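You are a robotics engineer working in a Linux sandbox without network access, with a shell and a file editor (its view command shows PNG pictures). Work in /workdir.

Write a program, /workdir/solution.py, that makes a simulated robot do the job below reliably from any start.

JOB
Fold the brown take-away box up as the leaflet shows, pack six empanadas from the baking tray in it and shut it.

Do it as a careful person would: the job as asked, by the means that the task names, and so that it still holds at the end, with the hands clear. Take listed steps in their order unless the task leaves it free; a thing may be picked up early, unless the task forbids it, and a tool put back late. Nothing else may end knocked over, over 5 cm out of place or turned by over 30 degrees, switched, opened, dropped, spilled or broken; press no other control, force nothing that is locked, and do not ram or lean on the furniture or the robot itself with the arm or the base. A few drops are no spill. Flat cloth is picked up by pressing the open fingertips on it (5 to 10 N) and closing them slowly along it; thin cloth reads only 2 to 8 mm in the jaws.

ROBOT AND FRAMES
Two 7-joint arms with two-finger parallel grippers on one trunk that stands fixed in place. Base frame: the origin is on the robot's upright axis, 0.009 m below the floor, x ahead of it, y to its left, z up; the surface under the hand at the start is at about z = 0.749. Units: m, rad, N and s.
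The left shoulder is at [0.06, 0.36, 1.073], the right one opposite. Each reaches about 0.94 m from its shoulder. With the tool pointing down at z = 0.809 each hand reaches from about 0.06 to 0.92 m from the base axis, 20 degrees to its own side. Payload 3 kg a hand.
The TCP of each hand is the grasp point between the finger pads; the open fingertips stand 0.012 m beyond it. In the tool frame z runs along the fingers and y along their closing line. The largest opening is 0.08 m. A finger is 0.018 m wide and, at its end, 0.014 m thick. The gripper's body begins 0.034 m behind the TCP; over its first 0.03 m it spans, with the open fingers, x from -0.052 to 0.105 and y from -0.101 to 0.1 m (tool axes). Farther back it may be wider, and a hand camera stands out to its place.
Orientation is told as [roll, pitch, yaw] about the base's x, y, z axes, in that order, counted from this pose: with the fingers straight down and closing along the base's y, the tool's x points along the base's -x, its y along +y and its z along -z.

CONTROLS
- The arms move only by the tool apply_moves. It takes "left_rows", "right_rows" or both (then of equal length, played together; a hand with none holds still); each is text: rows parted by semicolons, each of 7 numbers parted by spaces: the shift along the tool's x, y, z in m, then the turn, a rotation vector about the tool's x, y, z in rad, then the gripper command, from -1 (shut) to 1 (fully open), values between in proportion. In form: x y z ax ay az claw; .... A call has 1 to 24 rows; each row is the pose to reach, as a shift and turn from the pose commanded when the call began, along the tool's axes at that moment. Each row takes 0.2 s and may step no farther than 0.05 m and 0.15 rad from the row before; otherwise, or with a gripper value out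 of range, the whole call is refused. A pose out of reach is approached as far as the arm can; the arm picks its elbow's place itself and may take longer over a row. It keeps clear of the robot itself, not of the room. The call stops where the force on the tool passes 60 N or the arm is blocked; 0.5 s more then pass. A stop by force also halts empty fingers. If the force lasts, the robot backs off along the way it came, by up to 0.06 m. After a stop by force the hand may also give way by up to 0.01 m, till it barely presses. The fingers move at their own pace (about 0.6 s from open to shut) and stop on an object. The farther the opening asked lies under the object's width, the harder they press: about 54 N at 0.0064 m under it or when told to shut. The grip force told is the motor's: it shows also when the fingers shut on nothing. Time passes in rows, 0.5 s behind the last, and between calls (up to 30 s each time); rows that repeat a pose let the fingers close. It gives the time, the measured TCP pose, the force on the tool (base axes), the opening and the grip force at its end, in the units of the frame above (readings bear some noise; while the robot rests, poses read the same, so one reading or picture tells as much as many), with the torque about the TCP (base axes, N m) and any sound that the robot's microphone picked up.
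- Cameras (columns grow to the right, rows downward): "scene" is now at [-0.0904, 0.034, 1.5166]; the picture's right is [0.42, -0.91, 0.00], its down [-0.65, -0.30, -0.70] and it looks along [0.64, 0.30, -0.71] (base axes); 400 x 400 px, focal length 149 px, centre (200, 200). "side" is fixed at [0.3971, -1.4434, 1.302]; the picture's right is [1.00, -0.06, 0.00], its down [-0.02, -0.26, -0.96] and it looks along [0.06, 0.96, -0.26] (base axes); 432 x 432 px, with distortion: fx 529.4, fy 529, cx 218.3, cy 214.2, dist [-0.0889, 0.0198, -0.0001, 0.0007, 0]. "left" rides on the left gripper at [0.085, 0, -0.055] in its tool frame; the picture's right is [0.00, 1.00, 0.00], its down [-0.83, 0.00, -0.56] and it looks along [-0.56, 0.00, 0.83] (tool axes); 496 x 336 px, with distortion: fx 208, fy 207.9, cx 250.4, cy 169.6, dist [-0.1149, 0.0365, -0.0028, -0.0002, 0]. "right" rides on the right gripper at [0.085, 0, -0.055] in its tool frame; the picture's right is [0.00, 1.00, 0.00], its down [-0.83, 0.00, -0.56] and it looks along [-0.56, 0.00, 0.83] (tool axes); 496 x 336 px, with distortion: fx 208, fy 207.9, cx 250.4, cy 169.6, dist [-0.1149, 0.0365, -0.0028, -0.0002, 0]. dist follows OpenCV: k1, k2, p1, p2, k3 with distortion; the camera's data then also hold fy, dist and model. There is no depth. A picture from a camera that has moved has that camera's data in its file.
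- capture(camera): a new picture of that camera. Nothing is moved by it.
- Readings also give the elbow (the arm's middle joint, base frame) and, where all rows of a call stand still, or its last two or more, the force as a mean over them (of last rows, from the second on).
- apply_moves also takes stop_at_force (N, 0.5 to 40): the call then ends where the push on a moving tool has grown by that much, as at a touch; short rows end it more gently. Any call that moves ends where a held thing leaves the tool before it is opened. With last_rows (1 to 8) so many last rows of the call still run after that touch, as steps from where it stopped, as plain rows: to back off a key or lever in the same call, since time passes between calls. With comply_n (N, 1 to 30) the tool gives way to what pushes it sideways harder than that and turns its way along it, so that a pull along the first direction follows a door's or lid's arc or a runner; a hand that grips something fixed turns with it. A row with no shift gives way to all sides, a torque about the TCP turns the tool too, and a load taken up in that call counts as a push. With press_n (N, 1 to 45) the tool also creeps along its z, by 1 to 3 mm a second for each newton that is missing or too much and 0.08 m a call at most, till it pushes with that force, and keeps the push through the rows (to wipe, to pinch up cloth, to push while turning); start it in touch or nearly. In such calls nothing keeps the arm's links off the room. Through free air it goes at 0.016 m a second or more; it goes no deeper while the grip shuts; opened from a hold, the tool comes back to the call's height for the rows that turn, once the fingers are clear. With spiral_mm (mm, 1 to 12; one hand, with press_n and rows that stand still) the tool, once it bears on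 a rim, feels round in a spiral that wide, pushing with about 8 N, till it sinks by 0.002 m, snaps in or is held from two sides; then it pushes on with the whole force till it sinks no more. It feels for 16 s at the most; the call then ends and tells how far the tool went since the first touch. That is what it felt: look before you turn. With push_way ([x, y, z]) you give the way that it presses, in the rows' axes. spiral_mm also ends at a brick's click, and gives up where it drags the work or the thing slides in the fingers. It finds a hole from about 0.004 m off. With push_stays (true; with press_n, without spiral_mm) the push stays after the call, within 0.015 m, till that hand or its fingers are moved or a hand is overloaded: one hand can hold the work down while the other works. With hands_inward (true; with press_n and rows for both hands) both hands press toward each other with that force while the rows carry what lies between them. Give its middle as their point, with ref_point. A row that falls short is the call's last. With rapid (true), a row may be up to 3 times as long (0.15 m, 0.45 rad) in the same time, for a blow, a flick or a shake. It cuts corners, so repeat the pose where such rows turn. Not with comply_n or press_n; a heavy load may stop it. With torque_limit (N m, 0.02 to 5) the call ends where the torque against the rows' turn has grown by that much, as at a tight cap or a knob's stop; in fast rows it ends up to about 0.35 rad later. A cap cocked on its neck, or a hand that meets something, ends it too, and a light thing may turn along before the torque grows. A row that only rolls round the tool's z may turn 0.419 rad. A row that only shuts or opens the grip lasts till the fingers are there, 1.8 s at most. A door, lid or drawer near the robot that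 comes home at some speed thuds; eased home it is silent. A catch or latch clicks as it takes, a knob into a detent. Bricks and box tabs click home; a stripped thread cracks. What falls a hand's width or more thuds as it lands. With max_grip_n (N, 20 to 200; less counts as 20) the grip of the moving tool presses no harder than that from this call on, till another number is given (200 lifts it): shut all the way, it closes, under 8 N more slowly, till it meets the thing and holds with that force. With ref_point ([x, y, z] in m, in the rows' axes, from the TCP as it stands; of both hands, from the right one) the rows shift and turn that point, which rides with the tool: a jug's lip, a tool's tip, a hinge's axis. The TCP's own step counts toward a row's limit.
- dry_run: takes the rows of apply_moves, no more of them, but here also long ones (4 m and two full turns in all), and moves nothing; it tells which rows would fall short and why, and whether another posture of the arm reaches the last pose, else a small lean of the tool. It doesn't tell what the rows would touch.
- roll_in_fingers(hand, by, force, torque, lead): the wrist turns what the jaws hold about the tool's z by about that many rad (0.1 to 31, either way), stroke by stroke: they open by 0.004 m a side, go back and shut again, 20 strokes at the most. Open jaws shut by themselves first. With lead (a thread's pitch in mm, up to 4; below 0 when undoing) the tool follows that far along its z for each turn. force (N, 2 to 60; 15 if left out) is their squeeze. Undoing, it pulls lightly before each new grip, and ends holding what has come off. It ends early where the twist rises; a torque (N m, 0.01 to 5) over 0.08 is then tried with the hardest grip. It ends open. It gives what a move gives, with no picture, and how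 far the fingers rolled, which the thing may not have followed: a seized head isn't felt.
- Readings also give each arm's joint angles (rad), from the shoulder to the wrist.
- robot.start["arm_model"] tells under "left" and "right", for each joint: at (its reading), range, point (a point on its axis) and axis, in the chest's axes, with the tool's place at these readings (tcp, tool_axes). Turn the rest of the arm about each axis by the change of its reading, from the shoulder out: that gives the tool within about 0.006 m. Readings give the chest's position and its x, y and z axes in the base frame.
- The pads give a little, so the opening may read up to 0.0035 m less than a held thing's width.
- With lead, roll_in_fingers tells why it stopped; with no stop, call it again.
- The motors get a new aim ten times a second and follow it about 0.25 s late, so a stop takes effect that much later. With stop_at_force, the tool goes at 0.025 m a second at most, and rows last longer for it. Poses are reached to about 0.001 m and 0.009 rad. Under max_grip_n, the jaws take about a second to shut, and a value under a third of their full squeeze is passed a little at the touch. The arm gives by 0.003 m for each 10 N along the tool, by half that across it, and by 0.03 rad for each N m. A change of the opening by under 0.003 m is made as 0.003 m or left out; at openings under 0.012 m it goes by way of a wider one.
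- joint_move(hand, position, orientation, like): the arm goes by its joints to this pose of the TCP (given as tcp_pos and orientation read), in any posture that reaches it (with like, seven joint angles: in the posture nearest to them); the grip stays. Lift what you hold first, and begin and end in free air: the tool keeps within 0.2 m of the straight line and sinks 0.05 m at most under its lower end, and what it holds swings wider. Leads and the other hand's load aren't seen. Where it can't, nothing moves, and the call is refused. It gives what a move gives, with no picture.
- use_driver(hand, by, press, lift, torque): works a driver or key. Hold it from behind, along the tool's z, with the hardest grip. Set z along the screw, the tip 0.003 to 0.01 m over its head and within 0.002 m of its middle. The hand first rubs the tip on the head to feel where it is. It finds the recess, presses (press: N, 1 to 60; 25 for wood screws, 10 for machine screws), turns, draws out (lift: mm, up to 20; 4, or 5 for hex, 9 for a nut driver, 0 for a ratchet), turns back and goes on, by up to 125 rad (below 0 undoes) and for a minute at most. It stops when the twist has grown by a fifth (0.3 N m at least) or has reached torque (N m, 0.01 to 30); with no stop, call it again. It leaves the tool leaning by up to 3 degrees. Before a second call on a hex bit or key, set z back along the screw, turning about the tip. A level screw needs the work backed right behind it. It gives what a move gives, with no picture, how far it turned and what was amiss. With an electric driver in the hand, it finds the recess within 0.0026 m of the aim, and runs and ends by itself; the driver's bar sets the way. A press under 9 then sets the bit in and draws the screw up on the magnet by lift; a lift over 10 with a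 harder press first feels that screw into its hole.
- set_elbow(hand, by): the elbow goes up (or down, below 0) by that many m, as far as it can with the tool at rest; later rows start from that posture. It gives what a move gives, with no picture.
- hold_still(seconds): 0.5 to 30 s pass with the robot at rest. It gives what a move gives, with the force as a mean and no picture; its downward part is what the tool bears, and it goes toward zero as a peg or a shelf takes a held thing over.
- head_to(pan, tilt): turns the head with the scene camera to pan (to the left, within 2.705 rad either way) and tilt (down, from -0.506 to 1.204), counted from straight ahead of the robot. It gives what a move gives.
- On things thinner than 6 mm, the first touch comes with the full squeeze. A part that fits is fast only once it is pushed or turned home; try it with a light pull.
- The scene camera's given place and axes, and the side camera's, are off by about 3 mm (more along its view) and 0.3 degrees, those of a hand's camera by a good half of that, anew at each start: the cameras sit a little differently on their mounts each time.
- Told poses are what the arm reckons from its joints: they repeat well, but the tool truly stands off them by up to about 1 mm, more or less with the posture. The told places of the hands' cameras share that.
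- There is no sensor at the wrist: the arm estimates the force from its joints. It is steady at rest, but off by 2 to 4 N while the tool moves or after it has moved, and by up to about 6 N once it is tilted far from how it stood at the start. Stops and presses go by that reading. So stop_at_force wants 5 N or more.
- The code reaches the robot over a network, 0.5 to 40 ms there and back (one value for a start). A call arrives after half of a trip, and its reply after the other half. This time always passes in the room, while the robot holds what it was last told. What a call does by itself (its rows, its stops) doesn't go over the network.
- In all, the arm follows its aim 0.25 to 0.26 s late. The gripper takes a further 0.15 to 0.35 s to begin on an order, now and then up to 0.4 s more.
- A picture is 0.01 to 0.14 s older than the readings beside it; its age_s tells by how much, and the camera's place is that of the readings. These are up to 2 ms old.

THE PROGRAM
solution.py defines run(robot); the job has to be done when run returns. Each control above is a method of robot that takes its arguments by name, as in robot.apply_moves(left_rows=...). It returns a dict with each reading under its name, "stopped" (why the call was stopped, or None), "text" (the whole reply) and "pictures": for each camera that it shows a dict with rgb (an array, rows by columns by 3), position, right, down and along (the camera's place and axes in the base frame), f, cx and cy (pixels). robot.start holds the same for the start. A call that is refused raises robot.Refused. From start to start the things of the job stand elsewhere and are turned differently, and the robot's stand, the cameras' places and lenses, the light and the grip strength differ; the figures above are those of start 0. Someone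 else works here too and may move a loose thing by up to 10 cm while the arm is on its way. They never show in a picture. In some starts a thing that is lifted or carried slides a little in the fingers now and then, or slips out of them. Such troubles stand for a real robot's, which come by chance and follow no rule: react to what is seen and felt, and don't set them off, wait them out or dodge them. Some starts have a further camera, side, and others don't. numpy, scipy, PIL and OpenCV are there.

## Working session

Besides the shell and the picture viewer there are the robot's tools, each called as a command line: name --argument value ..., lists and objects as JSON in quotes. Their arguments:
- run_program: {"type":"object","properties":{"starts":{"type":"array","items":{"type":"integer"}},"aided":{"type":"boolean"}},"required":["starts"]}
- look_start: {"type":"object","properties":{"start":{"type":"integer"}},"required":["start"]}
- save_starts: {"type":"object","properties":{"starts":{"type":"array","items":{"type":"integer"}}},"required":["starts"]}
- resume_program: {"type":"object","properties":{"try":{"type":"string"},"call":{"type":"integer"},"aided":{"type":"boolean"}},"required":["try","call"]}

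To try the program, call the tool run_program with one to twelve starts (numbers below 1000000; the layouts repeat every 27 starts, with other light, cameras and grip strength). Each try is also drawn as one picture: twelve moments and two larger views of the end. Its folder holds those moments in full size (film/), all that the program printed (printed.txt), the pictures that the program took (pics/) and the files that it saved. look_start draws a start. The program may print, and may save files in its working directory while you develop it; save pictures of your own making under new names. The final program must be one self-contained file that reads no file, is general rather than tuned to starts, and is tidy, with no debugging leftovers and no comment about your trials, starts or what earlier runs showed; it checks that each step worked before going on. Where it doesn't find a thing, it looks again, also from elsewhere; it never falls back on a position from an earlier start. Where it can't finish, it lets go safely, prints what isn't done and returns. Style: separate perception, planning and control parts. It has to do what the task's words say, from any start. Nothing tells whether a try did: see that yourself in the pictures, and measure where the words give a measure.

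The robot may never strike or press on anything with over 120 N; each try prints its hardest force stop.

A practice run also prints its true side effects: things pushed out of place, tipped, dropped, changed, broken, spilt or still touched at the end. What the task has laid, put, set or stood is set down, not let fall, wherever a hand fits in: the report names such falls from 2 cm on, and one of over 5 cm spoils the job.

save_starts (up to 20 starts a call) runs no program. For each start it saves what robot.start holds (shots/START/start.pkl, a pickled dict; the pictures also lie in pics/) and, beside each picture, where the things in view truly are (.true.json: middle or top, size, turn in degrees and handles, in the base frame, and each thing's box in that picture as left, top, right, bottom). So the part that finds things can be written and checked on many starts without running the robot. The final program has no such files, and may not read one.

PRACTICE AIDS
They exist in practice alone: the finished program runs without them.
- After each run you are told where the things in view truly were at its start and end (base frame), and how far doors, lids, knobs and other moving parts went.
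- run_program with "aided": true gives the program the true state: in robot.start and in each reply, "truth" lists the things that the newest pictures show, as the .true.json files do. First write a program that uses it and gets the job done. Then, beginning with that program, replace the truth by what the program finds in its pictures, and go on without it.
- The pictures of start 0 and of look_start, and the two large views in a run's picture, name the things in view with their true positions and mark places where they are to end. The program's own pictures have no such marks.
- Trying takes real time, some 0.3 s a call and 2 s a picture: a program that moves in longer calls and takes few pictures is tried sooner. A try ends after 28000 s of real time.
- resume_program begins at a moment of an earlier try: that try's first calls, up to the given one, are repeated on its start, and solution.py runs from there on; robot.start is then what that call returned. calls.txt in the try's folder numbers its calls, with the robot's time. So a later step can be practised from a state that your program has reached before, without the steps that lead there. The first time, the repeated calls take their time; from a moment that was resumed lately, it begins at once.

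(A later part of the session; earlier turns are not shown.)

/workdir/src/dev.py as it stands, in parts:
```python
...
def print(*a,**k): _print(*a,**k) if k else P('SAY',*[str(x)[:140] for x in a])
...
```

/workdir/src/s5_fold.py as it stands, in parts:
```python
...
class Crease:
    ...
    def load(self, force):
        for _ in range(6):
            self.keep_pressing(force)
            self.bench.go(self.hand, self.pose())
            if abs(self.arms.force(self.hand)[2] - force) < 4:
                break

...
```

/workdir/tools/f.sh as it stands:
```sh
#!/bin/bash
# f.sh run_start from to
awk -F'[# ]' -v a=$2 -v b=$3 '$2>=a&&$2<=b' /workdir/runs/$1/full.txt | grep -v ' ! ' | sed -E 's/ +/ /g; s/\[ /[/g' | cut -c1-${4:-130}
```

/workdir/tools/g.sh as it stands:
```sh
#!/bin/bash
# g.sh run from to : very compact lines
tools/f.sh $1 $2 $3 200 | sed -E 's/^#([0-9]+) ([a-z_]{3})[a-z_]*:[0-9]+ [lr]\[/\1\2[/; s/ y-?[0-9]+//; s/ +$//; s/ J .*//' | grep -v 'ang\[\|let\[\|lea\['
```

```bash
cd /workdir && cat src/s6_pack.py src/dev.py src/x.py src/x3.py tools/build.py
```

```text
# ======================================================================
# Control: packing
# ======================================================================

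GRIP_HEIGHT = 0.0025    # of the fingertips over an empanada's underside
LOWEST_IN_BOX = 0.0105  # of the fingertips, with the hand's body just over the walls
OVER_PASTRY = 0.075     # of the fingertips of a hand that looks at an empanada
OVER_TRAY, OVER_WALL = 0.039, 0.067     # of the fingertips that carry an empanada
TRAY_RIM = 0.009        # of the tray's rim
GATE_Y = FRONT_Y + 0.07     # where a carried empanada rises to cross the front wall


class Packer:
    """Lays the empanadas in the box, one by one, without denting them."""

    def __init__(self, bench):
        self.bench, self.arms, self.planner = bench, bench.arms, bench.planner
        self.hand = bench.planner.hand_at['tray']
        self.length, self.width = 0.092, 0.046
        self.failed = []    # where an empanada was not got

    def seen_inside(self):
        """Looks into the box; it gives the empanadas there, in the box's frame."""
        bench = self.bench
        bench.hover(self.hand, (-0.005, 0), DOWN, height=0.19)
        bench.look([self.hand])
        seen = [Pastry(bench.box.from_base(pastry.middle), pastry.yaw - bench.box['yaw'], self.length, self.width)
                for pastry in find_pastries(bench.eyes.view(self.hand), bench.box)]
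        return [pastry for pastry in seen if np.abs(pastry.middle).max() < SIDE_X]

    def seen_outside(self):
        box, room = self.bench.box, self.planner.room
        return [pastry for pastry in find_pastries(self.bench.eyes.view(self.hand), box)
                if np.abs(box.from_base(pastry.middle)).max() > SIDE_X + 0.01
                and min(room.on_table(pastry.middle), room.from_tall(pastry.middle[None])[0]) > 0]

    def find_next(self):
        """Looks over the tray, then all round it, for the empanada that is easiest to take."""
        planner, hand, room = self.planner, self.hand, self.planner.room
        shoulder = planner.shoulders[hand]
        for aside, back, height in ((0, 0.08, 0.24), (0, 0.1, 0.36), (-15, 0.0, 0.3), (-35, 0.1, 0.36)):
            axes = about_z(heading(room.tray - shoulder) + aside * (1 if hand == 'left' else -1))
            spot = shoulder + axes[:, 0] * np.clip(planner.stretch(hand, room.tray) - back, 0.38, 0.66)
            spot = vec(*room.off_wall(spot, 0.17)[:2], self.bench.box['z'] + height)
            self.bench.travel(hand, Pose(spot, axes @ DOWN, OPEN))
            seen = self.seen_outside()
            if seen:
                return min(seen, key=lambda pastry: self.difficulty(pastry, seen)), seen
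        return None, []

    def difficulty(self, pastry, seen):
        grasp = plan_grasp(self.planner, self.hand, pastry, seen)
        failures = sum(np.linalg.norm(spot - pastry.middle) < 0.02 for spot in self.failed)
        return (self.planner.stretch(self.hand, pastry.middle) + 20 * np.linalg.norm(way_in(pastry, seen))
                + 2 * (not grasp.plain) + 100 * grasp.missed + failures)

    def look_closely(self, pastry, seen):
        """Goes over an empanada, following it if it has moved; it gives it and all that are seen from there."""
        bench = self.bench
        for _ in range(4):
            aimed, grasp = pastry.middle, plan_grasp(self.planner, self.hand, pastry, seen)
            over = vec(*self.planner.room.off_wall(grasp.middle, 0.13)[:2], bench.box['z'] + OVER_PASTRY)
            bench.travel(self.hand, fingertips_at(over, grasp.axes, OPEN), max_grip_n=200)
            seen = self.seen_outside()
            pastry = min(seen, key=lambda option: np.linalg.norm(option.middle - aimed), default=None)
            if pastry is None or np.linalg.norm(pastry.middle - aimed) < 0.01:
                break
        return pastry, seen

    def pick(self, pastry, seen):
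        """Grips an empanada just firmly enough; tells whether it is held so that it can be carried."""
        bench, arms, hand = self.bench, self.arms, self.hand

        def at(point, height, width=None):
            return fingertips_at((*point[:2], bench.box['z'] + height), grasp.axes, width)

        pastry, seen = self.look_closely(pastry, seen)
        if pastry is None or not (0.07 < pastry.length < 0.115 and 0.033 < pastry.width < 0.06):
            return False
        self.width = (pastry.width + pastry.length / 2) / 2
        self.length = 2 * self.width
        grasp = plan_grasp(self.planner, hand, pastry, seen)
        if grasp.missed > 0.008:
            return False
        entry = grasp.middle + way_in(pastry, seen) * grasp.plain
        opening = opening_for(pastry._replace(width=self.width), grasp.middle, heading(grasp.axes[:, 0]))
        arms.move(hand, [at(self.planner.room.off_wall(entry, 0.13), OVER_PASTRY, opening)] * 2)
        arms.move(hand, [at(entry, OVER_PASTRY), at(entry, 0.032)], 0.02)
        arms.move(hand, [at(entry, -0.004)], 0.002, stop_at_force=6)
        floor = (arms.pose(hand).pos + grasp.axes[:, 2] * TIP)[2] - bench.box['z']
        ground = floor - HALF_FINGER * abs(grasp.axes[2, 0])
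        if ground > TRAY_RIM + 0.004:
            return False
        on_rim = ground > TRAY_RIM - 0.0015
        height = floor + (0.001 if on_rim else GRIP_HEIGHT)
        arms.move(hand, [at(entry, height), at(grasp.middle, height)], 0.004)
        if not self.close_gently():
            return False
        if on_rim or not grasp.plain:
            arms.move(hand, [at(grasp.middle + self.way_out(pastry), height + 0.001)], 0.005)
            return False
        return True

    def way_out(self, pastry):
        """The shift that brings an empanada from an awkward place toward an open one."""
        room = self.planner.room
        goal = room.tray if room.from_tray(pastry.middle[None])[0] < 0 else self.bench.box.to_base((0, GATE_Y, 0))
        shift = (goal - pastry.middle) * (1, 1, 0)
        return shift * min(1.0, 0.09 / np.linalg.norm(shift))

    def jog(self, change):
        self.arms.move(self.hand, [Pose(width=self.arms.pose(self.hand).width + change)] * 4)

    def close_gently(self):
        """Feels for the empanada a millimetre at a time.

        The jaws' least step is 3 mm, and they squeeze hard once the opening asked lies under
        the thing's width. So each touch is made by asking for 2.1 mm, which they round up.
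        """
        self.jog(-0.005)
        for _ in np.arange(0.75 * self.width, self.arms.pose(self.hand).width, 0.001):
            self.jog(-0.0021)
            if self.arms.grip(self.hand) > 1.7:
                return True
            self.jog(0.005)
            self.jog(-0.003)
        return False

    def place(self, slot):
        """Carries the empanada low, lifts it over the wall and sets it down; tells whether it got there."""
        bench, arms, hand = self.bench, self.arms, self.hand
        here = bench.in_box(arms.aim[hand]).pos
        gate = vec(slot[0], GATE_Y, 0)
        low = OVER_TRAY if here[1] > gate[1] else OVER_WALL

        def at(point, height):
            return fingertips_at((*point[:2], height), DOWN)

        bench.go(hand, Pose(vec(*here[:2], low + TIP)), step=0.01)
        bench.go(hand, at(gate, low), at(gate, OVER_WALL), at(slot, OVER_WALL), step=0.02, swing=0.1)
        if arms.grip(hand) < 0.7:
            return False
        box, agreement = track_box(bench.box, [bench.eyes.view(hand)], {})
        if agreement > AGREED - 0.15 and np.linalg.norm(box.to_base(slot) - bench.box.to_base(slot)) > 0.007:
            bench.box = box
        bench.go(hand, at(slot, OVER_WALL), at(slot, 0.03), step=0.01)
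        bench.go(hand, at(slot, LOWEST_IN_BOX), step=0.002, stop_at_force=6)
        self.jog(0.005)
        bench.go(hand, at(slot, 0.08), step=0.015)
        return True

    def spread(self, slot, packed):
        """Pushes the empanadas next to a slot aside with the backs of the fingers."""
        bench, hand = self.bench, self.hand

        def at(y, z, width):
            return fingertips_at((slot[0], y, z), DOWN, width)

        gap = max(slot[1] + np.arange(-0.02, 0.021, 0.002), key=lambda y: finger_room(packed, vec(slot[0], y, 0), 0, 0))
        bench.go(hand, at(gap, 0.06, 0), *[Pose()] * 4, at(gap, 0.03, 0))
        if bench.go(hand, at(gap, LOWEST_IN_BOX, 0), step=0.002, stop_at_force=6):
            path = np.linspace((gap, 0), (slot[1], self.width + 0.009), 9)[2:]
            bench.go(hand, *[at(y, LOWEST_IN_BOX, width) for y, width in path for _ in range(2)], *[Pose()] * 4)
            bench.go(hand, *[Pose(width=self.width - 0.01)] * 4)
        bench.go(hand, at(slot[1], 0.08, None), step=0.015)

    def give_up(self):
        """Sets down what the hand may still hold, and opens it no wider than needed."""
        arms, hand = self.arms, self.hand
        pos, axes, width = arms.pose(hand)
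        height = (pos + axes[:, 2] * TIP)[2] - self.bench.box['z']
        if arms.grip(hand) > 0.7 and height > 0.018:
            arms.move(hand, [Pose(pos - (0, 0, height - 0.007))], 0.002, stop_at_force=6)
        self.bench.let_go(hand, min(width + 0.009, OPEN))

    def pack(self):
        bench = self.bench
        bench.rest(OTHER[self.hand])
        laid = 0
        for _ in range(3 * PORTION):
            packed = self.seen_inside()
            if min(laid, len(packed)) >= PORTION:
                return
            slot = next_slot(packed, self.length)
            if len(packed) < PORTION and min(finger_room(packed, slot, 0, width) for width in (0, self.width)) < 0.002:
                self.spread(slot, packed)
                packed = self.seen_inside()
            pastry, seen = self.find_next()
            if pastry is None:
                break
            with suppress(Trouble):
                if self.pick(pastry, seen) and self.place(next_slot(packed, self.length)):
                    laid += 1
                    continue
            self.failed.append(pastry.middle)
            self.give_up()
        if max(laid, len(packed)) < PORTION:
            raise Trouble('only %d empanadas are in the box' % max(laid, len(packed)))

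# ---------------------------------------------------------------- development only
import pickle, time, sys, traceback
np.set_printoptions(precision=4,suppress=True,linewidth=200)
TN={'right side':('side',-1),'left side':('side',1),'back wall':'back','front wall':'front','wall top':'top','inner wall':'inner','lid':'lid','lid flap':'flap','right lid wing':('wing',-1),'left lid wing':('wing',1),
'right back ear':('ear',-1,-1),'left back ear':('ear',1,-1),'right front ear':('ear',-1,1),'left front ear':('ear',1,1)}
def SN(n): return n[:3] if isinstance(n,str) else n[0][0].upper()+''.join('-+'[x>0] for x in n[1:])
LOG=open('log.txt','w'); FULL=open('full.txt','w'); NC=[0]; G={'truth':[],'ang':{},'T0':time.time(),'hard':''}
def P(*a):
    for f in (LOG,FULL): print('#%d'%NC[0],*a,file=f,flush=True)
def tstr(all=False):
    b=G.get('bench'); o=[]
    for t in G['truth']:
        if t['name']=='brown take-away box' and b and b.box:
            v='d%s y%.0f%s'%(np.round(b.box.from_base(t['centre'])*1e3-[0,0,1]).astype(int),wrap(t['yaw']+180-b.box['yaw']),' t%d'%t['tilt'] if t['tilt'] else '')
            if all or G.get('v')!=v: o.append(v)
            G['v']=v
        n=TN.get(t['name'][20:])
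        if n:
            if abs(G['ang'].get(n,0)-t['now'])>0.6: o.append('%s=%.0f'%(SN(n),t['now'])); G['ang'][n]=t['now']
    return ' '.join(o)
class Count:
    def __init__(s,r): s.r=r; s.start=r.start; s.Refused=r.Refused
    def __getattr__(s,k):
        def f(**kw):
            NC[0]+=1; r=getattr(s.r,k)(**kw); G['truth']=r.get('truth',[]); b=G.get('bench')
            if k=='capture': G['pic']=r['pictures'][kw['camera']]
            if k in('apply_moves','hold_still','joint_move') and b and b.box:
                h=G['h']=kw['hand'] if 'hand' in kw else 'left' if 'left_rows' in kw else 'right' if 'right_rows' in kw else G.get('h','left')
                fr=[x for x in traceback.extract_stack() if x.name not in('f','move','move_together','go_together','go','wait','<lambda>','wrapped','travel','hover')][-1]
                A=b.box.axes.T@Rotation.from_euler('xyz',r[h+'_orientation']).as_matrix()@DOWN
                print('#%d %s:%d %s%s t%.1f F%s w%.1f/%.1f g%.0f'%(NC[0],fr.name[:9],fr.lineno,h[0],np.round(b.box.from_base(r[h+'_tcp_pos'])*1e3).astype(int),np.degrees(np.arcsin(A[2,1])),np.round((r[h+'_wrist_force']-b.arms.idle_force[h])@b.box.axes).astype(int),r[h+'_width']*1e3,(float(kw.get(h+'_rows','-1').split()[-1])+1)*40,r[h+'_grip_force']),tstr(),'J',' '.join('%.1f'%q for q in r[h+'_joint angles']),'e%.2f'%(b.planner.room.from_wall(np.array(r[h+'_elbow'])) if b.planner and b.planner.room else 9),file=FULL,flush=True)
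                L=r['text'].split('\n'); hard=' '.join(l for l in L if 'hardest' in l)
                ex=[l[:150] for l in L if any(w in l for w in('heard','out of reach','leant')) or 'stopped' in l and 'as was asked' not in l]+[hard]*(hard!=G['hard']); G['hard']=hard
                if ex: P('!',fr.name,fr.lineno,*[e.replace('(the readings are from after the stop)','').replace('the commanded pose is now the measured one','').replace('the force on the tool','F') for e in ex])
            return r
        return f
def after(cls,name,fn):
    old=getattr(cls,name) if cls else globals()[name]
    def wrapped(*a,**k):
        try: r=old(*a,**k)
        except Trouble as e: P('TROUBLE in',name,str(e)[:60]); raise
        fn(r,*a,**k); return r
    setattr(cls,name,wrapped) if cls else globals().__setitem__(name,wrapped)
def _view(v,s,cam):
    b=G['bench']; v.n=NC[0]
    pickle.dump(dict(pic={**G['pic'],'rgb':cv2.imencode('.png',G['pic']['rgb'])[1]},cam=cam,position=v.position,white=np.median(s.whites[cam][:4]) if cam in HANDS else None,poses={h:tuple(s.arms.pose(h)) for h in HANDS},truth=G['truth'],box=b.box and b.box.state),open('view%04d.pkl'%NC[0],'wb')); tstr()
after(Eyes,'view',_view)
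def _track(r,box,views,unsure): G['ag']=G.get('ag','')+' %.2f'%r[1]
after(None,'track_box',_track)
def _look(r,s,hands=(),unsure=None,earlier=()):
    t=tstr(True); o=[]
    for n in PANELS:
        a=G['ang'].get(n,0); e=s.box[n]-a
        if n in (unsure or {}) or G['truth'] and abs(e)>10 and abs(e-G.get(('e',n),0))>8: o.append('%s %.0f(%.0f)'%(SN(n),s.box[n],a)); G['e',n]=e
    P('look%s'%G.pop('ag',''),t,*o)
after(Bench,'look',_look)
after(Bench,'look_around',lambda r,s,*a:P('around',G.pop('ag',''),tstr(True)))
_print=print
def print(*a,**k): _print(*a,**k) if k else P('SAY',*[str(x)[:140] for x in a])
after(Bench,'survey',lambda r,s:P('survey',s.box.origin,'yaw%.0f scale %.4f'%(s.box['yaw'],s.box['scale']),tstr(True),{h:len(m) for h,m in s.eyes.mounts.items()}))
after(None,'slide_box',lambda r,b,goal:P('slid to',goal.origin[:2],'%.0f'%goal['yaw'],'miss',np.round((b.box.origin-goal.origin)[:2]*1e3),'%.1f'%(b.box['yaw']-goal['yaw'])))
def mark(b,tag):
    P('==',tag,'t%.0f real%.0f'%(b.arms.readings['time'],time.time()-G['T0']))
    pickle.dump(dict(box=b.box.state,room={**b.planner.room.__dict__,'grid':(b.planner.room.grid.points.mean((0,1)),)},hand_at=b.planner.hand_at,whites=b.eyes.whites,mounts=b.eyes.mounts,aim={h:tuple(p) for h,p in b.arms.aim.items()},idle=b.arms.idle_force,resting=b.resting,shoulders=b.planner.shoulders,tag=tag),open('state%04d.pkl'%NC[0],'wb'))
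def begin(robot):
    b=G['bench']=Bench(Count(robot))
    if STATE:
        import zlib,base64
        NC[0],s=pickle.loads(zlib.decompress(base64.b85decode(STATE))); b.box=Box(s['box']); b.planner=Planner.__new__(Planner); b.planner.hand_at=s['hand_at']; b.planner.shoulders=s['shoulders']
        r=b.planner.room=Room.__new__(Room); r.__dict__.update(s['room']); r.grid=Grid(r.grid[0],0.9,0.005)
        for k in ('tray_distance','tall_distance'): setattr(r,k,signed_distance(getattr(r,k),0.005))
        b.planner.learn(r)
        b.eyes.whites,b.eyes.mounts,b.arms.aim,b.arms.idle_force,b.resting=s['whites'],s['mounts'],{h:Pose(*p) for h,p in s['aim'].items()},s['idle'],s['resting']; G['tag']=s['tag']
    else: b.survey()
    return b
def emp():
    b=G['bench']; return ' '.join('(%d,%d,%d y%d%s)'%(*np.round(b.box.from_base(t['centre'])*1e3),wrap(t['yaw']-b.box['yaw']),' t%d'%t['tilt'] if t['tilt']>2 else '') for t in G['truth'] if t['name']=='empanada' and b.box.from_base(t['centre'])[1]<0.2)
def held():
    b=G['bench']; p=b.arms.pose('left'); E=[t for t in G['truth'] if t['name']=='empanada']
    if not E: return 'none'
    t=min(E,key=lambda t:np.linalg.norm(t['centre']-p.pos)); return '%s t%d'%(np.round((t['centre']-p.pos)@p.axes*1e3).astype(int),t['tilt'])
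after(Packer,'seen_inside',lambda r,s:P('in',' '.join('(%d,%d y%d)'%(*np.round(p.middle[:2]*1e3),wrap(2*p.yaw)/2) for p in r),'T:',emp()))
after(Packer,'pick',lambda r,s,p,seen:P('pick',r,'r%.2f W%.1f w%.1f g%.1f z%.1f'%(s.planner.stretch(s.hand,p.middle),s.width*1e3,s.arms.pose(s.hand).width*1e3,s.arms.grip(s.hand),(s.arms.pose(s.hand).pos[2]-TIP-s.bench.box['z'])*1e3)))
after(Packer,'place',lambda r,s,p:r or P('place FAILED'))
def _glance(r,s,h):
    a=G.pop('ag',''); t=tstr(True)
    if float(a.split()[-1])<0.8: P('glance',a,t)
after(Bench,'glance',_glance)
def _ang(*names): return ' '.join('%s=%.0f'%(SN(n),G['ang'].get(n,0)) for n in names)
for _n in ('tuck_wings','tuck_flap','check'):
    after(Lid,_n,lambda r,s,*a,_n=_n:P('>',_n[-5:],'spot%d,%d'%tuple(np.round(np.array(s.spot)*1e3)),_ang('back','lid',('wing',-1),('wing',1),'flap')))
def run(robot):
    b=begin(robot); steps=job_steps(b)
    if STATE: steps=steps[[s.key for s in steps].index(G['tag']):]
    try:
        while steps:
            b.steps_left=[s.key for s in steps]; mark(b,steps[0].key)
            if steps[0].key==UNTIL: break
            do_step(b,steps.pop(0))
    except Trouble as e: P('END',e); free_hands(b)
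    P('== end t%.0f real%.0f'%(b.arms.readings['time'],time.time()-G['T0']))
UNTIL=None
def run(robot):
    b=begin(robot)
    Lid(b).shut()
"""build.py [experiment.py [run call]] -> solution.py"""
import sys,glob,pickle,zlib,base64
s=''.join(open(f).read() for f in sorted(glob.glob('/workdir/src/s[0-9]_*.py')))
if len(sys.argv)>1:
    st=None
    if len(sys.argv)>2:
        d=pickle.load(open('/workdir/runs/%s/state%04d.pkl'%(sys.argv[2],int(sys.argv[3])),'rb'))
        for k in ('tray_distance','tall_distance'): d['room'][k]=d['room'][k]<0
        st=base64.b85encode(zlib.compress(pickle.dumps((int(sys.argv[3]),d))))
    s+=open('/workdir/src/dev.py').read()+'STATE=%r\n'%st+open(sys.argv[1]).read()
compile(s,'solution.py','exec'); open('/workdir/solution.py','w').write(s)
```

```bash
cd /workdir && tools/g.sh 076_start13 961 1000 | cut -c1-120; echo; tools/g.sh 076_start19 1 2000 | grep -n 'lif\[' | tail -12 | cut -c1-120; grep -n 'lift_by' runs/076_start19/full.txt | cut -c1-150
```

```text
#961 in (43,-60) (-44,-4 y0) (43,-4 y-1) (-43,61 y0) (40,57 y-2) (-44,-61 y1) T: (46,-61,13 y-177) (43,58,13 y178) (46,-
#961 == lid t1320 real1394
962res[29 408 270] t-0.2 F[0 0 -1] w80.0/80.0 g0
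963unt[29 408 270] t-0.2 F[0 0 2] w80.0/0.0 g0
964swu[-30 -271 280] t0.1 F[2 0 -1] w80.0/80.0 g0
#965 look 0.99 d[-1 -1 0] bac 1(-0) lid -2(0)
966lif[0 -363 131] t5.9 F[-2 -1 0] w49.9/50.0 g0
967lif[0 -364 33] t6.0 F[2 1 1] w49.9/50.0 g0
968pin[0 -364 33] t6.0 F[2 1 1] w2.4/0.0 g23 d[1 0 0]
969lif[1 -288 187] t-28.3 F[2 1 -1] w2.4/0.0 g23 d[2 24 17] t10 fla=88 lid=10 bac=11
970lif[0 -186 249] t-52.7 F[4 3 0] w2.4/0.0 g22 d[3 87 35] t20 fla=102
971lif[0 -186 249] t-52.7 F[6 5 1] w2.4/0.0 g23
972lif[0 -347 99] t-7.8 F[2 1 1] w2.4/0.0 g23 d[3 0 0] fla=81 lid=8 bac=9
973lif[0 -347 99] t-7.8 F[2 1 1] w49.9/50.0 g0 lid=-0 bac=0
974lif[0 -329 165] t-7.8 F[1 0 -1] w49.9/50.0 g0
975swu[-30 -269 280] t0.1 F[1 1 -1] w80.0/80.0 g0
#976 look 1.00 d[0 -1 0] bac 2(0) lid -2(-0)
#976 SAY Trying again to shut the lid: the lid does not stay off the table
979res[-126 -488 272] t0.1 F[0 1 2] w80.0/80.0 g0
980unt[-126 -487 272] t0.0 F[-2 -1 2] w80.0/0.0 g0
981loo[-112 198 310] t0.0 F[0 2 0] w80.0/80.0 g0
982unt[-111 198 311] t0.1 F[-1 1 0] w80.0/0.0 g0
983loo[-99 -216 311] t0.4 F[2 0 0] w80.0/80.0 g0
984unt[-99 -216 310] t0.3 F[2 -1 -1] w80.0/0.0 g0
#986 around 0.99 d[-1 1 0]
987res[24 410 269] t-0.3 F[0 0 0] w80.0/80.0 g0
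988unt[24 410 270] t-0.3 F[0 -1 0] w80.0/0.0 g0
989swu[-30 -270 280] t0.1 F[-2 1 0] w80.0/80.0 g0
#990 look 0.99 d[0 -1 0] bac 2(0) lid -2(-0)
991lif[0 -364 131] t6.1 F[0 0 0] w62.1/50.0 g0
992lif[1 -364 34] t6.0 F[2 -1 2] w49.9/50.0 g0
993pin[1 -364 34] t5.9 F[2 -1 1] w2.4/0.0 g23 d[0 0 0] fla=84
994lif[1 -288 187] t-28.4 F[3 0 -1] w2.4/0.0 g23 d[1 24 17] t10 fla=88 lid=10 bac=11
995lif[0 -185 249] t-52.5 F[5 1 0] w2.4/0.0 g23 d[1 87 35] t19 fla=102
996lif[0 -186 249] t-52.5 F[5 2 1] w2.4/0.0 g22 d[2 87 35] t20
997lif[0 -347 100] t-7.8 F[2 0 0] w2.4/0.0 g22 d[2 0 0] fla=81 lid=8 bac=9
998lif[0 -347 99] t-7.7 F[2 0 1] w50.1/50.0 g0 lid=-0 bac=0
999lif[0 -330 165] t-7.8 F[2 -1 -2] w50.1/50.0 g0
1000swu[-30 -269 281] t-0.1 F[1 -1 -1] w80.0/80.0 g0

864:948lif[3 -348 31] t-28.1 F[2 -1 41] w61.7/59.4 g5 fla=65
867:951lif[3 -346 32] t-29.8 F[2 1 39] w60.2/57.7 g5 fla=68
870:954lif[3 -345 32] t-31.4 F[1 -1 39] w58.8/56.2 g6 fla=72
871:955lif[3 -345 32] t-31.4 F[1 1 38] w58.4/0.0 g5
1081:1185lif[-1 -363 130] t6.1 F[0 0 -1] w50.1/50.0 g0
1082:1186lif[0 -363 34] t6.1 F[2 0 1] w50.1/50.0 g0
1084:1188lif[1 -288 187] t-28.1 F[1 -1 -3] w2.3/0.0 g22 d[2 0 -1] fla=77 lid=13 bac=28
1085:1189lif[1 -186 249] t-52.3 F[1 -2 -2] w2.3/0.0 g23 d[1 3 -1] fla=75 bac=54
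1086:1190lif[1 -186 250] t-52.3 F[1 -2 -2] w2.3/0.0 g22 lid=12 bac=55
1087:1191lif[0 -346 100] t-7.4 F[0 1 0] w2.3/0.0 g23 d[1 1 -1] fla=83 lid=-2 bac=16
1088:1192lif[0 -346 100] t-7.4 F[1 0 -1] w50.1/50.0 g0
1089:1193lif[0 -330 166] t-7.4 F[2 0 -1] w50.1/50.0 g0
1158:#1185 lift_by_f:1642 r[  -1 -363  130] t6.1 F[ 0  0 -1] w50.1/50.0 g0  J -0.2 0.1 -0.0 2.6 0.2 0.5 -0.2 e0.98
1159:#1186 lift_by_f:1643 r[   0 -363   34] t6.1 F[2 0 1] w50.1/50.0 g0  J -0.2 0.4 0.1 2.5 0.3 0.3 -0.3 e0.98
1161:#1188 lift_by_f:1645 r[   1 -288  187] t-28.1 F[ 1 -1 -3] w2.3/0.0 g22 d[ 2  0 -1] y-0 fla=77 lid=13 bac=28 J 0.3 0.0 -0.2 2.4 -0.6 0.9 0.7 e0.95
1162:#1189 lift_by_f:1645 r[   1 -186  249] t-52.3 F[ 1 -2 -2] w2.3/0.0 g23 d[ 1  3 -1] y-0 fla=75 bac=54 J 0.5 0.2 -0.1 2.1 -0.7 1.5 0.9 e0.88
1163:#1190 lift_by_f:1646 r[   1 -186  250] t-52.3 F[ 1 -2 -2] w2.3/0.0 g22 lid=12 bac=55 J 0.5 0.2 -0.1 2.1 -0.7 1.5 0.9 e0.89
1164:#1191 lift_by_f:1647 r[   0 -346  100] t-7.4 F[0 1 0] w2.3/0.0 g23 d[ 1  1 -1] y-0 fla=83 lid=-2 bac=16 J 0.1 0.2 -0.3 2.6 -0.2 0.4 0.2 e0.95
1165:#1192 lift_by_f:1648 r[   0 -346  100] t-7.4 F[ 1  0 -1] w50.1/50.0 g0  J 0.1 0.2 -0.3 2.6 -0.2 0.4 0.2 e0.95
1166:#1193 lift_by_f:1649 r[   0 -330  166] t-7.4 F[ 2  0 -1] w50.1/50.0 g0  J 0.2 -0.0 -0.3 2.5 -0.2 0.6 0.3 e0.97
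```

```bash
cd /workdir && tools/g.sh 076_start26 1220 1236 | cut -c1-110; for r in 075_start5 075_start0 075_start17 076_start7; do echo $r; grep -E 'lift_by|swing_up' runs/$r/full.txt | grep -oE '\] y-?[0-9]+ t[0-9]+' | tr '\n' ' '; done; echo; tools/f.sh 076_start3 568 640 170 | grep -v 'lift_edge\|load\|jog\|stand_on'
```

```text
#1220 in (46,-4) (47,-71 y-2) (-44,57 y-2) (47,55 y0) (-46,-4 y0) (-45,-70 y0) T: (47,-72,13 y2) (48,55,13 y2)
#1220 == lid t1895 real2151
1221res[-27 480 270] t0.0 F[1 1 1] w79.7/80.0 g0
1222unt[-27 480 270] t-0.1 F[1 1 0] w79.7/0.0 g0
1223swu[-30 -271 280] t0.0 F[0 2 1] w79.7/80.0 g0
1224unt[-30 -271 280] t0.0 F[0 2 0] w79.7/0.0 g0
#1225 look 0.99 d[2 -1 0] bac 1(-0) lid -2(0)
1226lif[0 -364 131] t6.1 F[0 0 1] w49.9/50.0 g0
1227lif[0 -364 33] t6.0 F[0 0 0] w49.9/50.0 g0
1228pin[-1 -364 33] t5.9 F[0 1 0] w2.5/0.0 g21 fla=84
1229lif[0 -289 187] t-28.7 F[1 -1 -2] w2.5/0.0 g21 d[2 19 14] t8 fla=86 lid=12 bac=13
1230lif[0 -185 249] t-52.7 F[1 -1 -3] w2.5/0.0 g21 d[2 82 32] t18 fla=100
1231lif[0 -185 249] t-52.6 F[1 0 -3] w2.5/0.0 g21 d[2 83 32] t18
1232lif[1 -347 99] t-7.8 F[-1 -1 -1] w2.5/0.0 g21 d[-1 0 0] fla=81 lid=8 bac=9
1233lif[0 -347 99] t-7.8 F[-1 0 0] w49.6/50.0 g0 d[0 0 0] lid=-0 bac=0
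1234lif[-1 -329 165] t-7.8 F[0 0 0] w49.6/50.0 g0
1235swu[-30 -270 280] t-0.2 F[0 -1 0] w79.7/80.0 g0
#1236 look 0.99 d[2 -1 0] bac 2(0) lid -2(-0)
#1236 SAY Trying again to shut the lid: the lid does not stay off the table
075_start5
075_start0
075_start17
076_start7

#568 look 0.98 d[-1 -4 1] y1 fro 93(90) S- 89(77)
#568 == ('wing', -1) t869 real1028
#569 rest:1002 r[1 -621 272] t-0.1 F[-1 -1 1] w80.0/80.0 g0 S+=89 S-=89 J -0.3 -0.2 -0.1 2.5 -0.0 0.9 -0.7 e1.03
#570 slide_box:1046 l[107 0 150] t0.2 F[-2 -1 0] w80.0/80.0 g0 J 0.9 0.4 -0.4 2.1 0.2 0.7 -1.2 e0.42
#571 untwist:851 l[107 0 150] t0.4 F[-1 -1 1] w80.0/0.0 g0 J 0.6 0.4 -0.1 2.1 0.0 0.7 -1.1 e0.38
#572 look 0.88 d[-2 2 1] y1
#573 slide_box:1048 l[106 -1 48] t-0.1 F[0 0 0] w50.0/50.0 g0 J 0.6 0.6 -0.0 2.1 0.0 0.5 -1.1 e0.41
#574 pinch:1032 l[106 -1 48] t-0.4 F[-1 1 0] w2.5/0.0 g19 d[-1 2 1] y-0 J 0.6 0.6 -0.0 2.0 0.0 0.5 -1.1 e0.41
#575 slide_box:1051 l[106 0 48] t-0.4 F[1 -1 -1] w2.5/0.0 g19 d[0 3 1] y-0 J 0.6 0.5 -0.0 2.1 0.1 0.5 -1.0 e0.41
#576 slide_box:1052 l[106 0 48] t-0.5 F[1 -1 -1] w80.0/80.0 g0 J 0.6 0.5 -0.0 2.1 0.1 0.5 -1.0 e0.41
#577 slide_box:1053 l[107 0 150] t-0.4 F[0 -1 0] w80.0/80.0 g0 J 0.6 0.3 -0.0 2.1 0.0 0.7 -1.0 e0.38
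#578 look 0.97 d[-2 1 1] y-0
#578 slid to [0.4476 0.0625] 6 miss [2. 2.] -0.4
#579 rest:1002 l[83 326 271] t0.1 F[-1 1 1] w80.0/80.0 g0 J 0.3 -0.3 -0.4 2.5 -0.1 0.9 -0.6 e0.28
#580 untwist:851 l[84 326 272] t0.2 F[0 0 0] w80.0/0.0 g0 J 0.0 -0.3 -0.1 2.5 -0.0 0.9 -0.7 e0.30
#581 angle:1105 r[-23 -273 149] t0.0 F[0 -1 0] w80.0/80.0 g0 J 0.2 -0.0 0.1 2.7 0.0 0.5 -1.3 e0.99
#583 angle:1107 r[-112 -276 150] t-0.3 F[0 1 -1] w80.0/80.0 g0 J 0.3 -0.3 0.2 2.9 0.1 0.5 -1.3 e1.01
#584 look 0.93 d[0 0 1] y-1 W- 3(0)
#585 stand:1113 r[-111 -275 18] t-1.8 F[0 1 2] w80.0/79.0 g0 J 0.4 0.3 -0.1 2.9 -0.4 -0.1 -1.0 e0.94
#586 stand:1114 r[-111 -274 14] t-1.3 F[-5 -3 36] w80.0/79.0 g0 J 0.4 0.3 -0.1 2.8 -0.4 -0.0 -0.9 e0.94
#597 leave:1129 r[-129 -274 96] t-0.4 F[0 1 0] w80.0/80.0 g0 d[0 0 1] y0 W-=1 J -0.0 -0.1 0.5 3.0 0.2 0.2 -1.4 e0.98
#598 angle:1105 r[-23 -275 149] t0.0 F[0 -1 1] w80.0/80.0 g0 J 0.0 -0.0 0.4 2.7 0.0 0.5 -1.4 e0.98
#599 untwist:851 r[-23 -275 149] t0.0 F[0 0 1] w80.0/0.0 g0 J 0.0 -0.0 0.4 2.7 0.0 0.5 -1.4 e0.98
#601 angle:1107 r[-113 -275 150] t-0.2 F[1 1 0] w80.0/80.0 g0 J 0.1 -0.3 0.4 2.9 0.2 0.5 -1.4 e1.00
#602 untwist:851 r[-113 -274 151] t-0.0 F[0 0 0] w80.0/0.0 g0 J 0.4 -0.3 0.1 2.9 0.0 0.5 -1.3 e1.02
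#603 look 0.93 d[0 0 1] y0 W- 4(1)
#604 stand:1113 r[-110 -275 18] t-2.3 F[1 0 1] w80.0/79.0 g0 J 0.5 0.3 -0.1 2.9 -0.3 -0.1 -1.0 e0.93
#605 stand:1114 r[-110 -275 14] t-1.3 F[-4 -1 37] w79.8/79.0 g0 J 0.4 0.3 -0.1 2.8 -0.3 -0.1 -1.0 e0.93
#633 leave:1129 r[-120 -275 109] t16.5 F[-1 0 -1] w80.0/80.0 g0 W-=10 J -0.1 -0.0 0.5 2.8 0.2 0.7 -1.4 e0.98
#634 angle:1105 r[-22 -275 150] t-0.1 F[1 0 0] w80.0/80.0 g0 J -0.1 -0.0 0.4 2.7 0.0 0.5 -1.4 e0.98
#635 untwist:851 r[-20 -275 150] t-0.2 F[1 0 0] w80.0/0.0 g0 J -0.1 -0.0 0.4 2.6 0.0 0.5 -1.3 e0.98
#637 angle:1107 r[-113 -275 150] t-0.4 F[-1 1 0] w80.0/80.0 g0 J 0.0 -0.3 0.4 2.9 0.3 0.5 -1.4 e0.99
#638 untwist:851 r[-112 -275 150] t-0.2 F[0 1 0] w80.0/0.0 g0 J 0.4 -0.3 0.1 2.9 0.0 0.5 -1.3 e1.02
#639 look 0.95 d[0 0 1] y1 W- 13(10)
#640 stand:1113 r[-108 -275 23] t2.9 F[1 -1 0] w80.0/79.0 g0 J 0.4 0.3 0.1 2.8 0.0 0.1 -1.3 e0.94
```

```bash
cd /workdir && grep -n 'push_over' runs/076_start3/full.txt | awk -F'[#: ]' '$3>600' | head -3 | cut -c1-60; grep ' ! ' runs/076_start3/log.txt | awk -F'[# ]' '$2>568' | head -5 | cut -c1-260; tools/f.sh 076_start3 660 700 170 | grep -v 'lift_edge\|load\|jog\|stand_on'; python - <<'E'
import pickle
s=pickle.load(open('/workdir/shots/27/start.pkl','rb'))
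for h in ('left','right'): print(h,s['arm_model'][h]['range'], s['arm_model'][h]['point'])
E
```

```text
697:#706 push_over:1201 r[-101 -275   14] t-1.4 F[1 2 2] w75
698:#706 ! push_over 1201 stopped in row 3 (right hand): F p
705:#714 push_over:1201 r[ -98 -275   14] t-1.4 F[ 1 -1  2] 
#706 ! push_over 1201 stopped in row 3 (right hand): F passed its limit at 60 N ; the commanded pose is now the me stops so far: 1, the hardest at 60 N
#714 ! push_over 1201 stopped in row 3 (right hand): F passed its limit at 66 N ; the commanded pose is now the me stops so far: 2, the hardest at 66 N
#722 ! push_over 1201 stopped in row 3 (right hand): F passed its limit at 78 N ; the commanded pose is now the me stops so far: 3, the hardest at 78 N
#732 ! push_over 1201 stopped in row 3 (right hand): F passed its limit at 60 N ; the commanded pose is now the me stops so far: 4, the hardest at 78 N
#740 ! push_over 1201 stopped in row 4 (right hand): F passed its limit at 72 N ; the commanded pose is now the me stops so far: 5, the hardest at 78 N
#699 leave:1129 r[-105 -275 118] t32.5 F[-1 0 0] w79.6/80.0 g0 d[6 2 1] y2 W-=40 J 0.2 0.1 0.2 2.5 0.1 1.1 -1.4 e0.97
#700 angle:1105 r[-23 -276 150] t-0.1 F[-1 1 -2] w79.6/80.0 g0 J 0.2 -0.0 0.2 2.7 0.0 0.5 -1.3 e0.99
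left [[-2.86234, 2.86234], [-1.72788, 1.72788], [-2.86234, 2.86234], [0.10472, 3.03687], [-2.86234, 2.86234], [-0.57596, 3.12414], [-3.64774, 2.07694]] [[0.06, 0.36, 0.0], [0.06, 0.36, 0.0], [-0.0752, 0.2798, 0.2741], [-0.0138, 0.3165, 0.3152], [0.3064, 0.5075, 0.1915], [0.3064, 0.5075, 0.1915], [0.3819, 0.5526, 0.0845]]
right [[-2.86234, 2.86234], [-1.72788, 1.72788], [-2.86234, 2.86234], [0.10472, 3.03687], [-2.86234, 2.86234], [-0.57596, 3.12414], [-3.64774, 2.07694]] [[0.06, -0.36, 0.0], [0.06, -0.36, 0.0], [0.1095, -0.318, 0.3093], [0.1665, -0.2608, 0.2924], [0.4201, -0.0039, 0.1376], [0.4201, -0.0039, 0.1376], [0.4815, 0.059, 0.0305]]
```

```bash
cd /workdir && ls runs/076_start3 | grep -v view | head -30; ls runs/076_start3/film; cat tools/t.py | head -60; cat tools/plan.py; cat tools/room.py
```

```text
calls.txt
film
film.png
full.txt
log.txt
pics
printed.txt
solution.py
state0008.pkl
state0141.pkl
state0313.pkl
state0349.pkl
state0375.pkl
state0521.pkl
state0568.pkl
00_0s.png
01_41s.png
02_87s.png
03_131s.png
04_207s.png
05_316s.png
06_492s.png
07_646s.png
08_800s.png
09_938s.png
10_1155s.png
11_1406s.png
import pickle, json, glob, os, time, sys
for _f in ('s1_geometry','s2_perception','s3_planning'):
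    if os.path.exists(f'/workdir/src/{_f}.py'): exec(compile(open(f'/workdir/src/{_f}.py').read(),_f,'exec'))
np.set_printoptions(precision=4,suppress=True,linewidth=200)
def ori2R(o): return Rotation.from_euler('xyz',o).as_matrix()@DOWN
def poseof(d,h): return Pose(np.array(d[h+'_tcp_pos']),ori2R(d[h+'_orientation']),d[h+'_width'])
TN={'right side':('side',-1),'left side':('side',1),'back wall':'back','front wall':'front','wall top':'top','inner wall':'inner','lid':'lid','lid flap':'flap','right lid wing':('wing',-1),'left lid wing':('wing',1),
'right back ear':('ear',-1,-1),'left back ear':('ear',1,-1),'right front ear':('ear',-1,1),'left front ear':('ear',1,1)}
PIV={'right side':(-0.106,0),'left side':(0.106,0),'back wall':(0,-0.1057),'front wall':(0,0.1056),'lid':(0,-0.158),'lid flap':(0,-0.361),'right lid wing':(-0.1025,-0.2597),'left lid wing':(0.1025,-0.2597)}
def alltruth(k): return list({(t['name'],tuple(t.get('centre',[0]))):t for f in glob.glob(f'/workdir/shots/{k}/pics/*.true.json') for t in json.load(open(f))['things']}.values())
def truebox(T):
    A=[];B=[];st={};zs=[];y0=None
    for t in T:
        if t['name'][20:] in TN: st[TN[t['name'][20:]]]=t['now']
    for t in T:
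        n=t['name'][20:]
        if t['name']=='brown take-away box': A.append((0,0));B.append(t['centre'][:2]); y0=t['yaw']+180; zs+=[t['centre'][2]-CARD/2,t['foot_top_z'][0]]
        if n in PIV and ('lid' not in n or abs(st.get('back',0))<3): A.append(PIV[n]);B.append(t['pivot'][:2])
    if y0 is None: return None
    A=np.array(A);B=np.array(B); a=A-A.mean(0);c=B-B.mean(0); w=0.01
    y=np.degrees(np.arctan2((a[:,0]*c[:,1]-a[:,1]*c[:,0]).sum()+w*sin(y0),(a*c).sum()+w*cos(y0)))
    o=B.mean(0)-about_z(y)[:2,:2]@A.mean(0)
    return Box({'x':o[0],'y':o[1],'z':np.mean(zs),'yaw':y,**st})
def overlay(v,box,s=1):
    im=cv2.resize(v.rgb[:,:,::-1].astype(np.uint8),None,fx=s,fy=s); im[cv2.resize((~v.seen).astype(np.uint8),None,fx=s,fy=s)>0]//=2
    for p,_ in rims(box).values(): cv2.polylines(im,[np.round((v.project(p)*s-.5)*8).astype(np.int32)],True,(0,0,255),1,cv2.LINE_AA,3)
    return im
def montage(ims,cols,out='/workdir/v/c.png'):
    H=max(i.shape[0] for i in ims);W=max(i.shape[1] for i in ims)
    ims=[np.pad(i,((0,H-i.shape[0]),(0,W-i.shape[1]),(0,0))) for i in ims]
    while len(ims)%cols: ims.append(ims[0]*0)
    cv2.imwrite(out,np.vstack([np.hstack(ims[r:r+cols]) for r in range(0,len(ims),cols)]))
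def startviews(k,cal=True):
    d=pickle.load(open(f'/workdir/shots/{k}/start.pkl','rb')); P={h:poseof(d,h) for h in HANDS}; V={}
    for h in HANDS:
        v=V[h]=View(d['pictures'][h]); v.err=mount_error(v,P[h])
        if v.err is not None and cal: v.position+=P[h].axes@v.err
        v.classify(np.mean([v.near(v.warmth,finger_shaft(P[h],s),5) for s in (-1,1)]),hand_solids(P[h])+arm_solids(P[OTHER[h]]))
    v=V['scene']=View(d['pictures']['scene']); v.classify(np.median(v.warmth),arm_solids(P['left'])+arm_solids(P['right']))
    return d,V
def loadview(f):
    d=pickle.load(open(f,'rb')); v=View({**d['pic'],'rgb':cv2.imdecode(d['pic']['rgb'],1)}); v.position=d['position']; P={h:Pose(*p) for h,p in d['poses'].items()}; c=d['cam']
    if c in HANDS: v.classify(d['white'],hand_solids(P[c])+arm_solids(P[OTHER[c]]))
    else: v.classify(np.median(v.warmth),arm_solids(P['left'])+arm_solids(P['right']))
    v.d=d; v.poses=P; v.raw=cv2.imdecode(d['pic']['rgb'],1)[:,:,::-1].copy(); return v
def runviews(r): return sorted(glob.glob(f'/workdir/runs/{r}/view*.pkl'))
exec(open('/workdir/tools/room.py').read())
def from_run(r):
    s=pickle.load(open(sorted(glob.glob(f'/workdir/runs/{r}/state*.pkl'))[0],'rb')); pl=Planner.__new__(Planner); pl.hand_at=s['hand_at']; pl.shoulders=s['shoulders']
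    R=Room.__new__(Room); R.__dict__.update(s['room']); R.grid=Grid(R.grid[0],0.9,0.005); pl.learn(R); return pl,Box(s['box'])
def simulate(pl,box):
    place=lambda:vec(box['x'],box['y'],box['yaw'])[None]
    sides=sorted((-1,1),key=lambda sx:pl.shortfall(('side',sx),place(),.004)[0])
    steps=[('side',s) for s in sides]+[('ears',1),('ears',-1),'top','front']+[('wing',s) for s in sides]+['flap','pack','lid']; o='(%.2f %.2f %.0f)'%tuple(place()[0])
    while steps:
        k=steps[0]; g=max(box['side',-1],box['side',1])>60 and pl.work_place(box,steps)
        if g: box=g; o+=' %s->(%.2f %.2f %.0f)'%(re.sub("[(' )]",'',str(k)),*place()[0])
        sf=pl.shortfall(k,place(),0)[0]
        if sf>0: o+=' !%s:%.0f'%(re.sub("[(' )]",'',str(k)),sf*1e3)
        ch={k:80.} if k[0] in('side','wing') or k in('top','flap') else {('ear',s,k[1]):89. for s in(-1,1)} if k[0]=='ears' else {'front':90.,'top':88.,'inner':92.} if k=='front' else {}
        box=box.changed(ch); steps.pop(0)
    return o
exec(open('/workdir/tools/t.py').read())
def layout(k):
    """planner with a room made from the start pictures and the truth"""
    d,V=startviews(k); T=alltruth(k); box=truebox(T) or find_blank(list(V.values()),.749)
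    E=[Pastry(vec(*t['centre'][:2],box['z']+PASTRY_RIM),t['yaw'],*t['size'][:2]) for t in T if t['name']=='empanada']
    R=Room.__new__(Room)
    try: R.__init__([V['left'],V['right'],V['scene']],box)
    except Trouble: pass
    R.tray=np.mean([e.middle for e in E],0); P=np.array([e.middle[:2] for e in E]); u=np.linalg.svd(P-P.mean(0))[2]
    R.tray_distance=signed_distance((np.abs((R.grid.points[...,:2]-R.tray[:2])@u.T)<(.172,.0925)).all(-1),.005)
    pl=Planner(d,box); pl.room=R
    return pl,box,E,V
```

```bash
cd /workdir && tools/f.sh 076_start3 702 745 170 | grep -v 'untw\|angle\|let_go'
```

```text
#703 look 0.94 d[-1 0 1] y-0 W- 40(40)
#704 stand:1113 r[-103 -275 21] t0.3 F[-1 2 1] w79.6/79.0 g0 J 0.3 0.3 0.0 2.8 -0.3 0.1 -1.1 e0.95
#705 stand:1114 r[-103 -275 14] t-1.2 F[-13 -3 36] w78.1/79.0 g0 J 0.4 0.3 -0.0 2.8 -0.3 -0.0 -1.1 e0.94
#706 push_over:1201 r[-101 -275 14] t-1.4 F[1 2 2] w75.2/68.2 g1 J 0.4 0.3 -0.0 2.8 -0.3 -0.0 -1.1 e0.94
#711 look 0.96 d[0 0 1] y0 W- 40(40)
#712 stand:1113 r[-102 -275 20] t-0.2 F[1 -1 0] w80.0/79.0 g0 J 0.3 0.3 0.0 2.8 -0.3 0.0 -1.1 e0.95
#713 stand:1114 r[-100 -275 14] t-1.2 F[-8 -4 37] w79.2/79.0 g0 J 0.3 0.3 -0.0 2.8 -0.3 -0.0 -1.1 e0.94
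#714 push_over:1201 r[-98 -275 14] t-1.4 F[1 -1 2] w75.2/68.2 g0 J 0.3 0.3 -0.0 2.8 -0.3 -0.0 -1.1 e0.94
#719 look 0.96 d[0 0 1] y0 W- 40(40)
#720 stand:1113 r[-103 -275 20] t0.1 F[0 2 1] w80.0/79.0 g0 J 0.2 0.3 0.1 2.8 -0.4 0.1 -1.0 e0.95
#721 stand:1114 r[-101 -275 14] t-1.2 F[-9 -3 35] w79.0/79.0 g0 J 0.3 0.3 -0.0 2.8 -0.4 0.0 -1.0 e0.94
#722 push_over:1201 r[-99 -275 15] t-1.4 F[1 -1 1] w75.0/68.2 g0 J 0.3 0.3 -0.0 2.8 -0.4 0.0 -1.0 e0.94
#729 look 0.93 d[0 0 1] y-0 W- 40(40)
#730 stand:1113 r[-101 -275 20] t-0.3 F[-1 1 0] w80.0/79.0 g0 J 0.4 0.3 0.0 2.8 -0.1 0.0 -1.2 e0.94
#731 stand:1114 r[-101 -275 14] t-1.2 F[-11 -3 35] w78.8/79.0 g0 J 0.4 0.3 -0.0 2.8 -0.1 -0.0 -1.2 e0.93
#732 push_over:1201 r[-99 -275 14] t-1.4 F[0 0 1] w75.8/68.2 g0 J 0.4 0.3 -0.0 2.8 -0.1 -0.0 -1.2 e0.93
#737 look 0.95 d[0 0 1] y-0 W- 40(40)
#738 stand:1113 r[-101 -274 20] t0.1 F[-2 0 0] w79.6/79.0 g0 J 0.4 0.3 0.0 2.8 -0.1 0.0 -1.3 e0.94
#739 stand:1114 r[-101 -274 14] t-1.2 F[-9 -5 35] w78.7/79.0 g0 J 0.4 0.3 -0.0 2.8 -0.1 -0.0 -1.3 e0.93
#740 push_over:1201 r[-98 -274 15] t-1.5 F[-2 -1 3] w71.4/68.2 g0 J 0.4 0.3 -0.0 2.8 -0.1 -0.0 -1.3 e0.93
#745 look 0.96 d[0 0 1] y-0 W- 40(40)
```

```bash
cd /workdir && python - <<'E'
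import glob,re
for d in sorted(glob.glob('runs/07[56]_*')):
    step=None; R={}
    for l in open(d+'/full.txt'):
        if ' == ' in l: step=re.sub(r"[ ()']",'',l.split('==')[1].split(' t')[0]) or 'top'
        m=re.match(r'#\d+ (stand|push_over|lift_edge):\d+ (\w).* J ((?:\S+ ){7})',l)
        if m:
            J=list(map(float,m[3].split())); r=R.setdefault(step,[m[2],9,0,0]); r[1]=min(r[1],J[5]); r[2]=max(r[2],J[3])
        if 'passed its limit' in l and ' ! ' in l and step in R: R[step][3]+=1
    print(d[5:],' '.join('%s:%s%.1f/%.1f%s'%(k,*v[:3],'!%d'%v[3] if v[3] else '') for k,v in R.items()))
E
```

```text
075_start0 side,-1:l0.2/2.5 side,1:l-0.2/2.0 top:l0.1/2.6 wing,-1:r0.2/2.4 wing,1:r-0.1/2.0 flap:r0.4/2.1
075_start12 side,-1:r0.0/2.8 side,1:r-0.5/2.7
075_start17 side,-1:l-0.0/2.8!1 side,1:l-0.4/2.3 top:l0.2/2.4 wing,-1:r0.0/2.7 wing,1:r-0.4/2.3 flap:r0.2/2.5
075_start5 side,-1:l0.2/2.4 side,1:l-0.2/1.9 top:l0.4/2.0 wing,-1:r0.2/2.5 wing,1:r-0.3/2.1 flap:r0.4/2.2
076_start12 side,-1:r0.0/2.8 side,1:r-0.5/2.6 top:r0.0/2.6 wing,-1:r0.0/2.8 wing,1:r-0.5/2.6 flap:r-0.1/2.7
076_start13 side,-1:r0.2/2.5 side,1:r-0.1/2.1 top:l0.3/2.4 wing,-1:r0.1/2.7 wing,1:r-0.4/2.3 flap:r0.2/2.4
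076_start19 side,-1:r0.4/2.0 side,1:r0.0/2.0 top:l0.5/2.0 wing,-1:r-0.0/2.8 wing,1:r-0.5/2.4 flap:r0.2/2.5
076_start26 side,-1:l0.2/2.6 side,1:l-0.1/2.1 top:l0.2/2.5 wing,-1:r0.1/2.7 wing,1:r-0.4/2.3 flap:r0.3/2.4
076_start3 side,-1:r0.2/2.5 side,1:l-0.3/2.4 top:l0.1/2.6 wing,-1:r-0.1/2.9!27
076_start7 side,-1:r0.4/2.1 side,1:r0.0/1.8 top:l0.5/1.9 wing,-1:r0.1/2.6 wing,1:r-0.4/2.1 flap:r0.3/2.2
```

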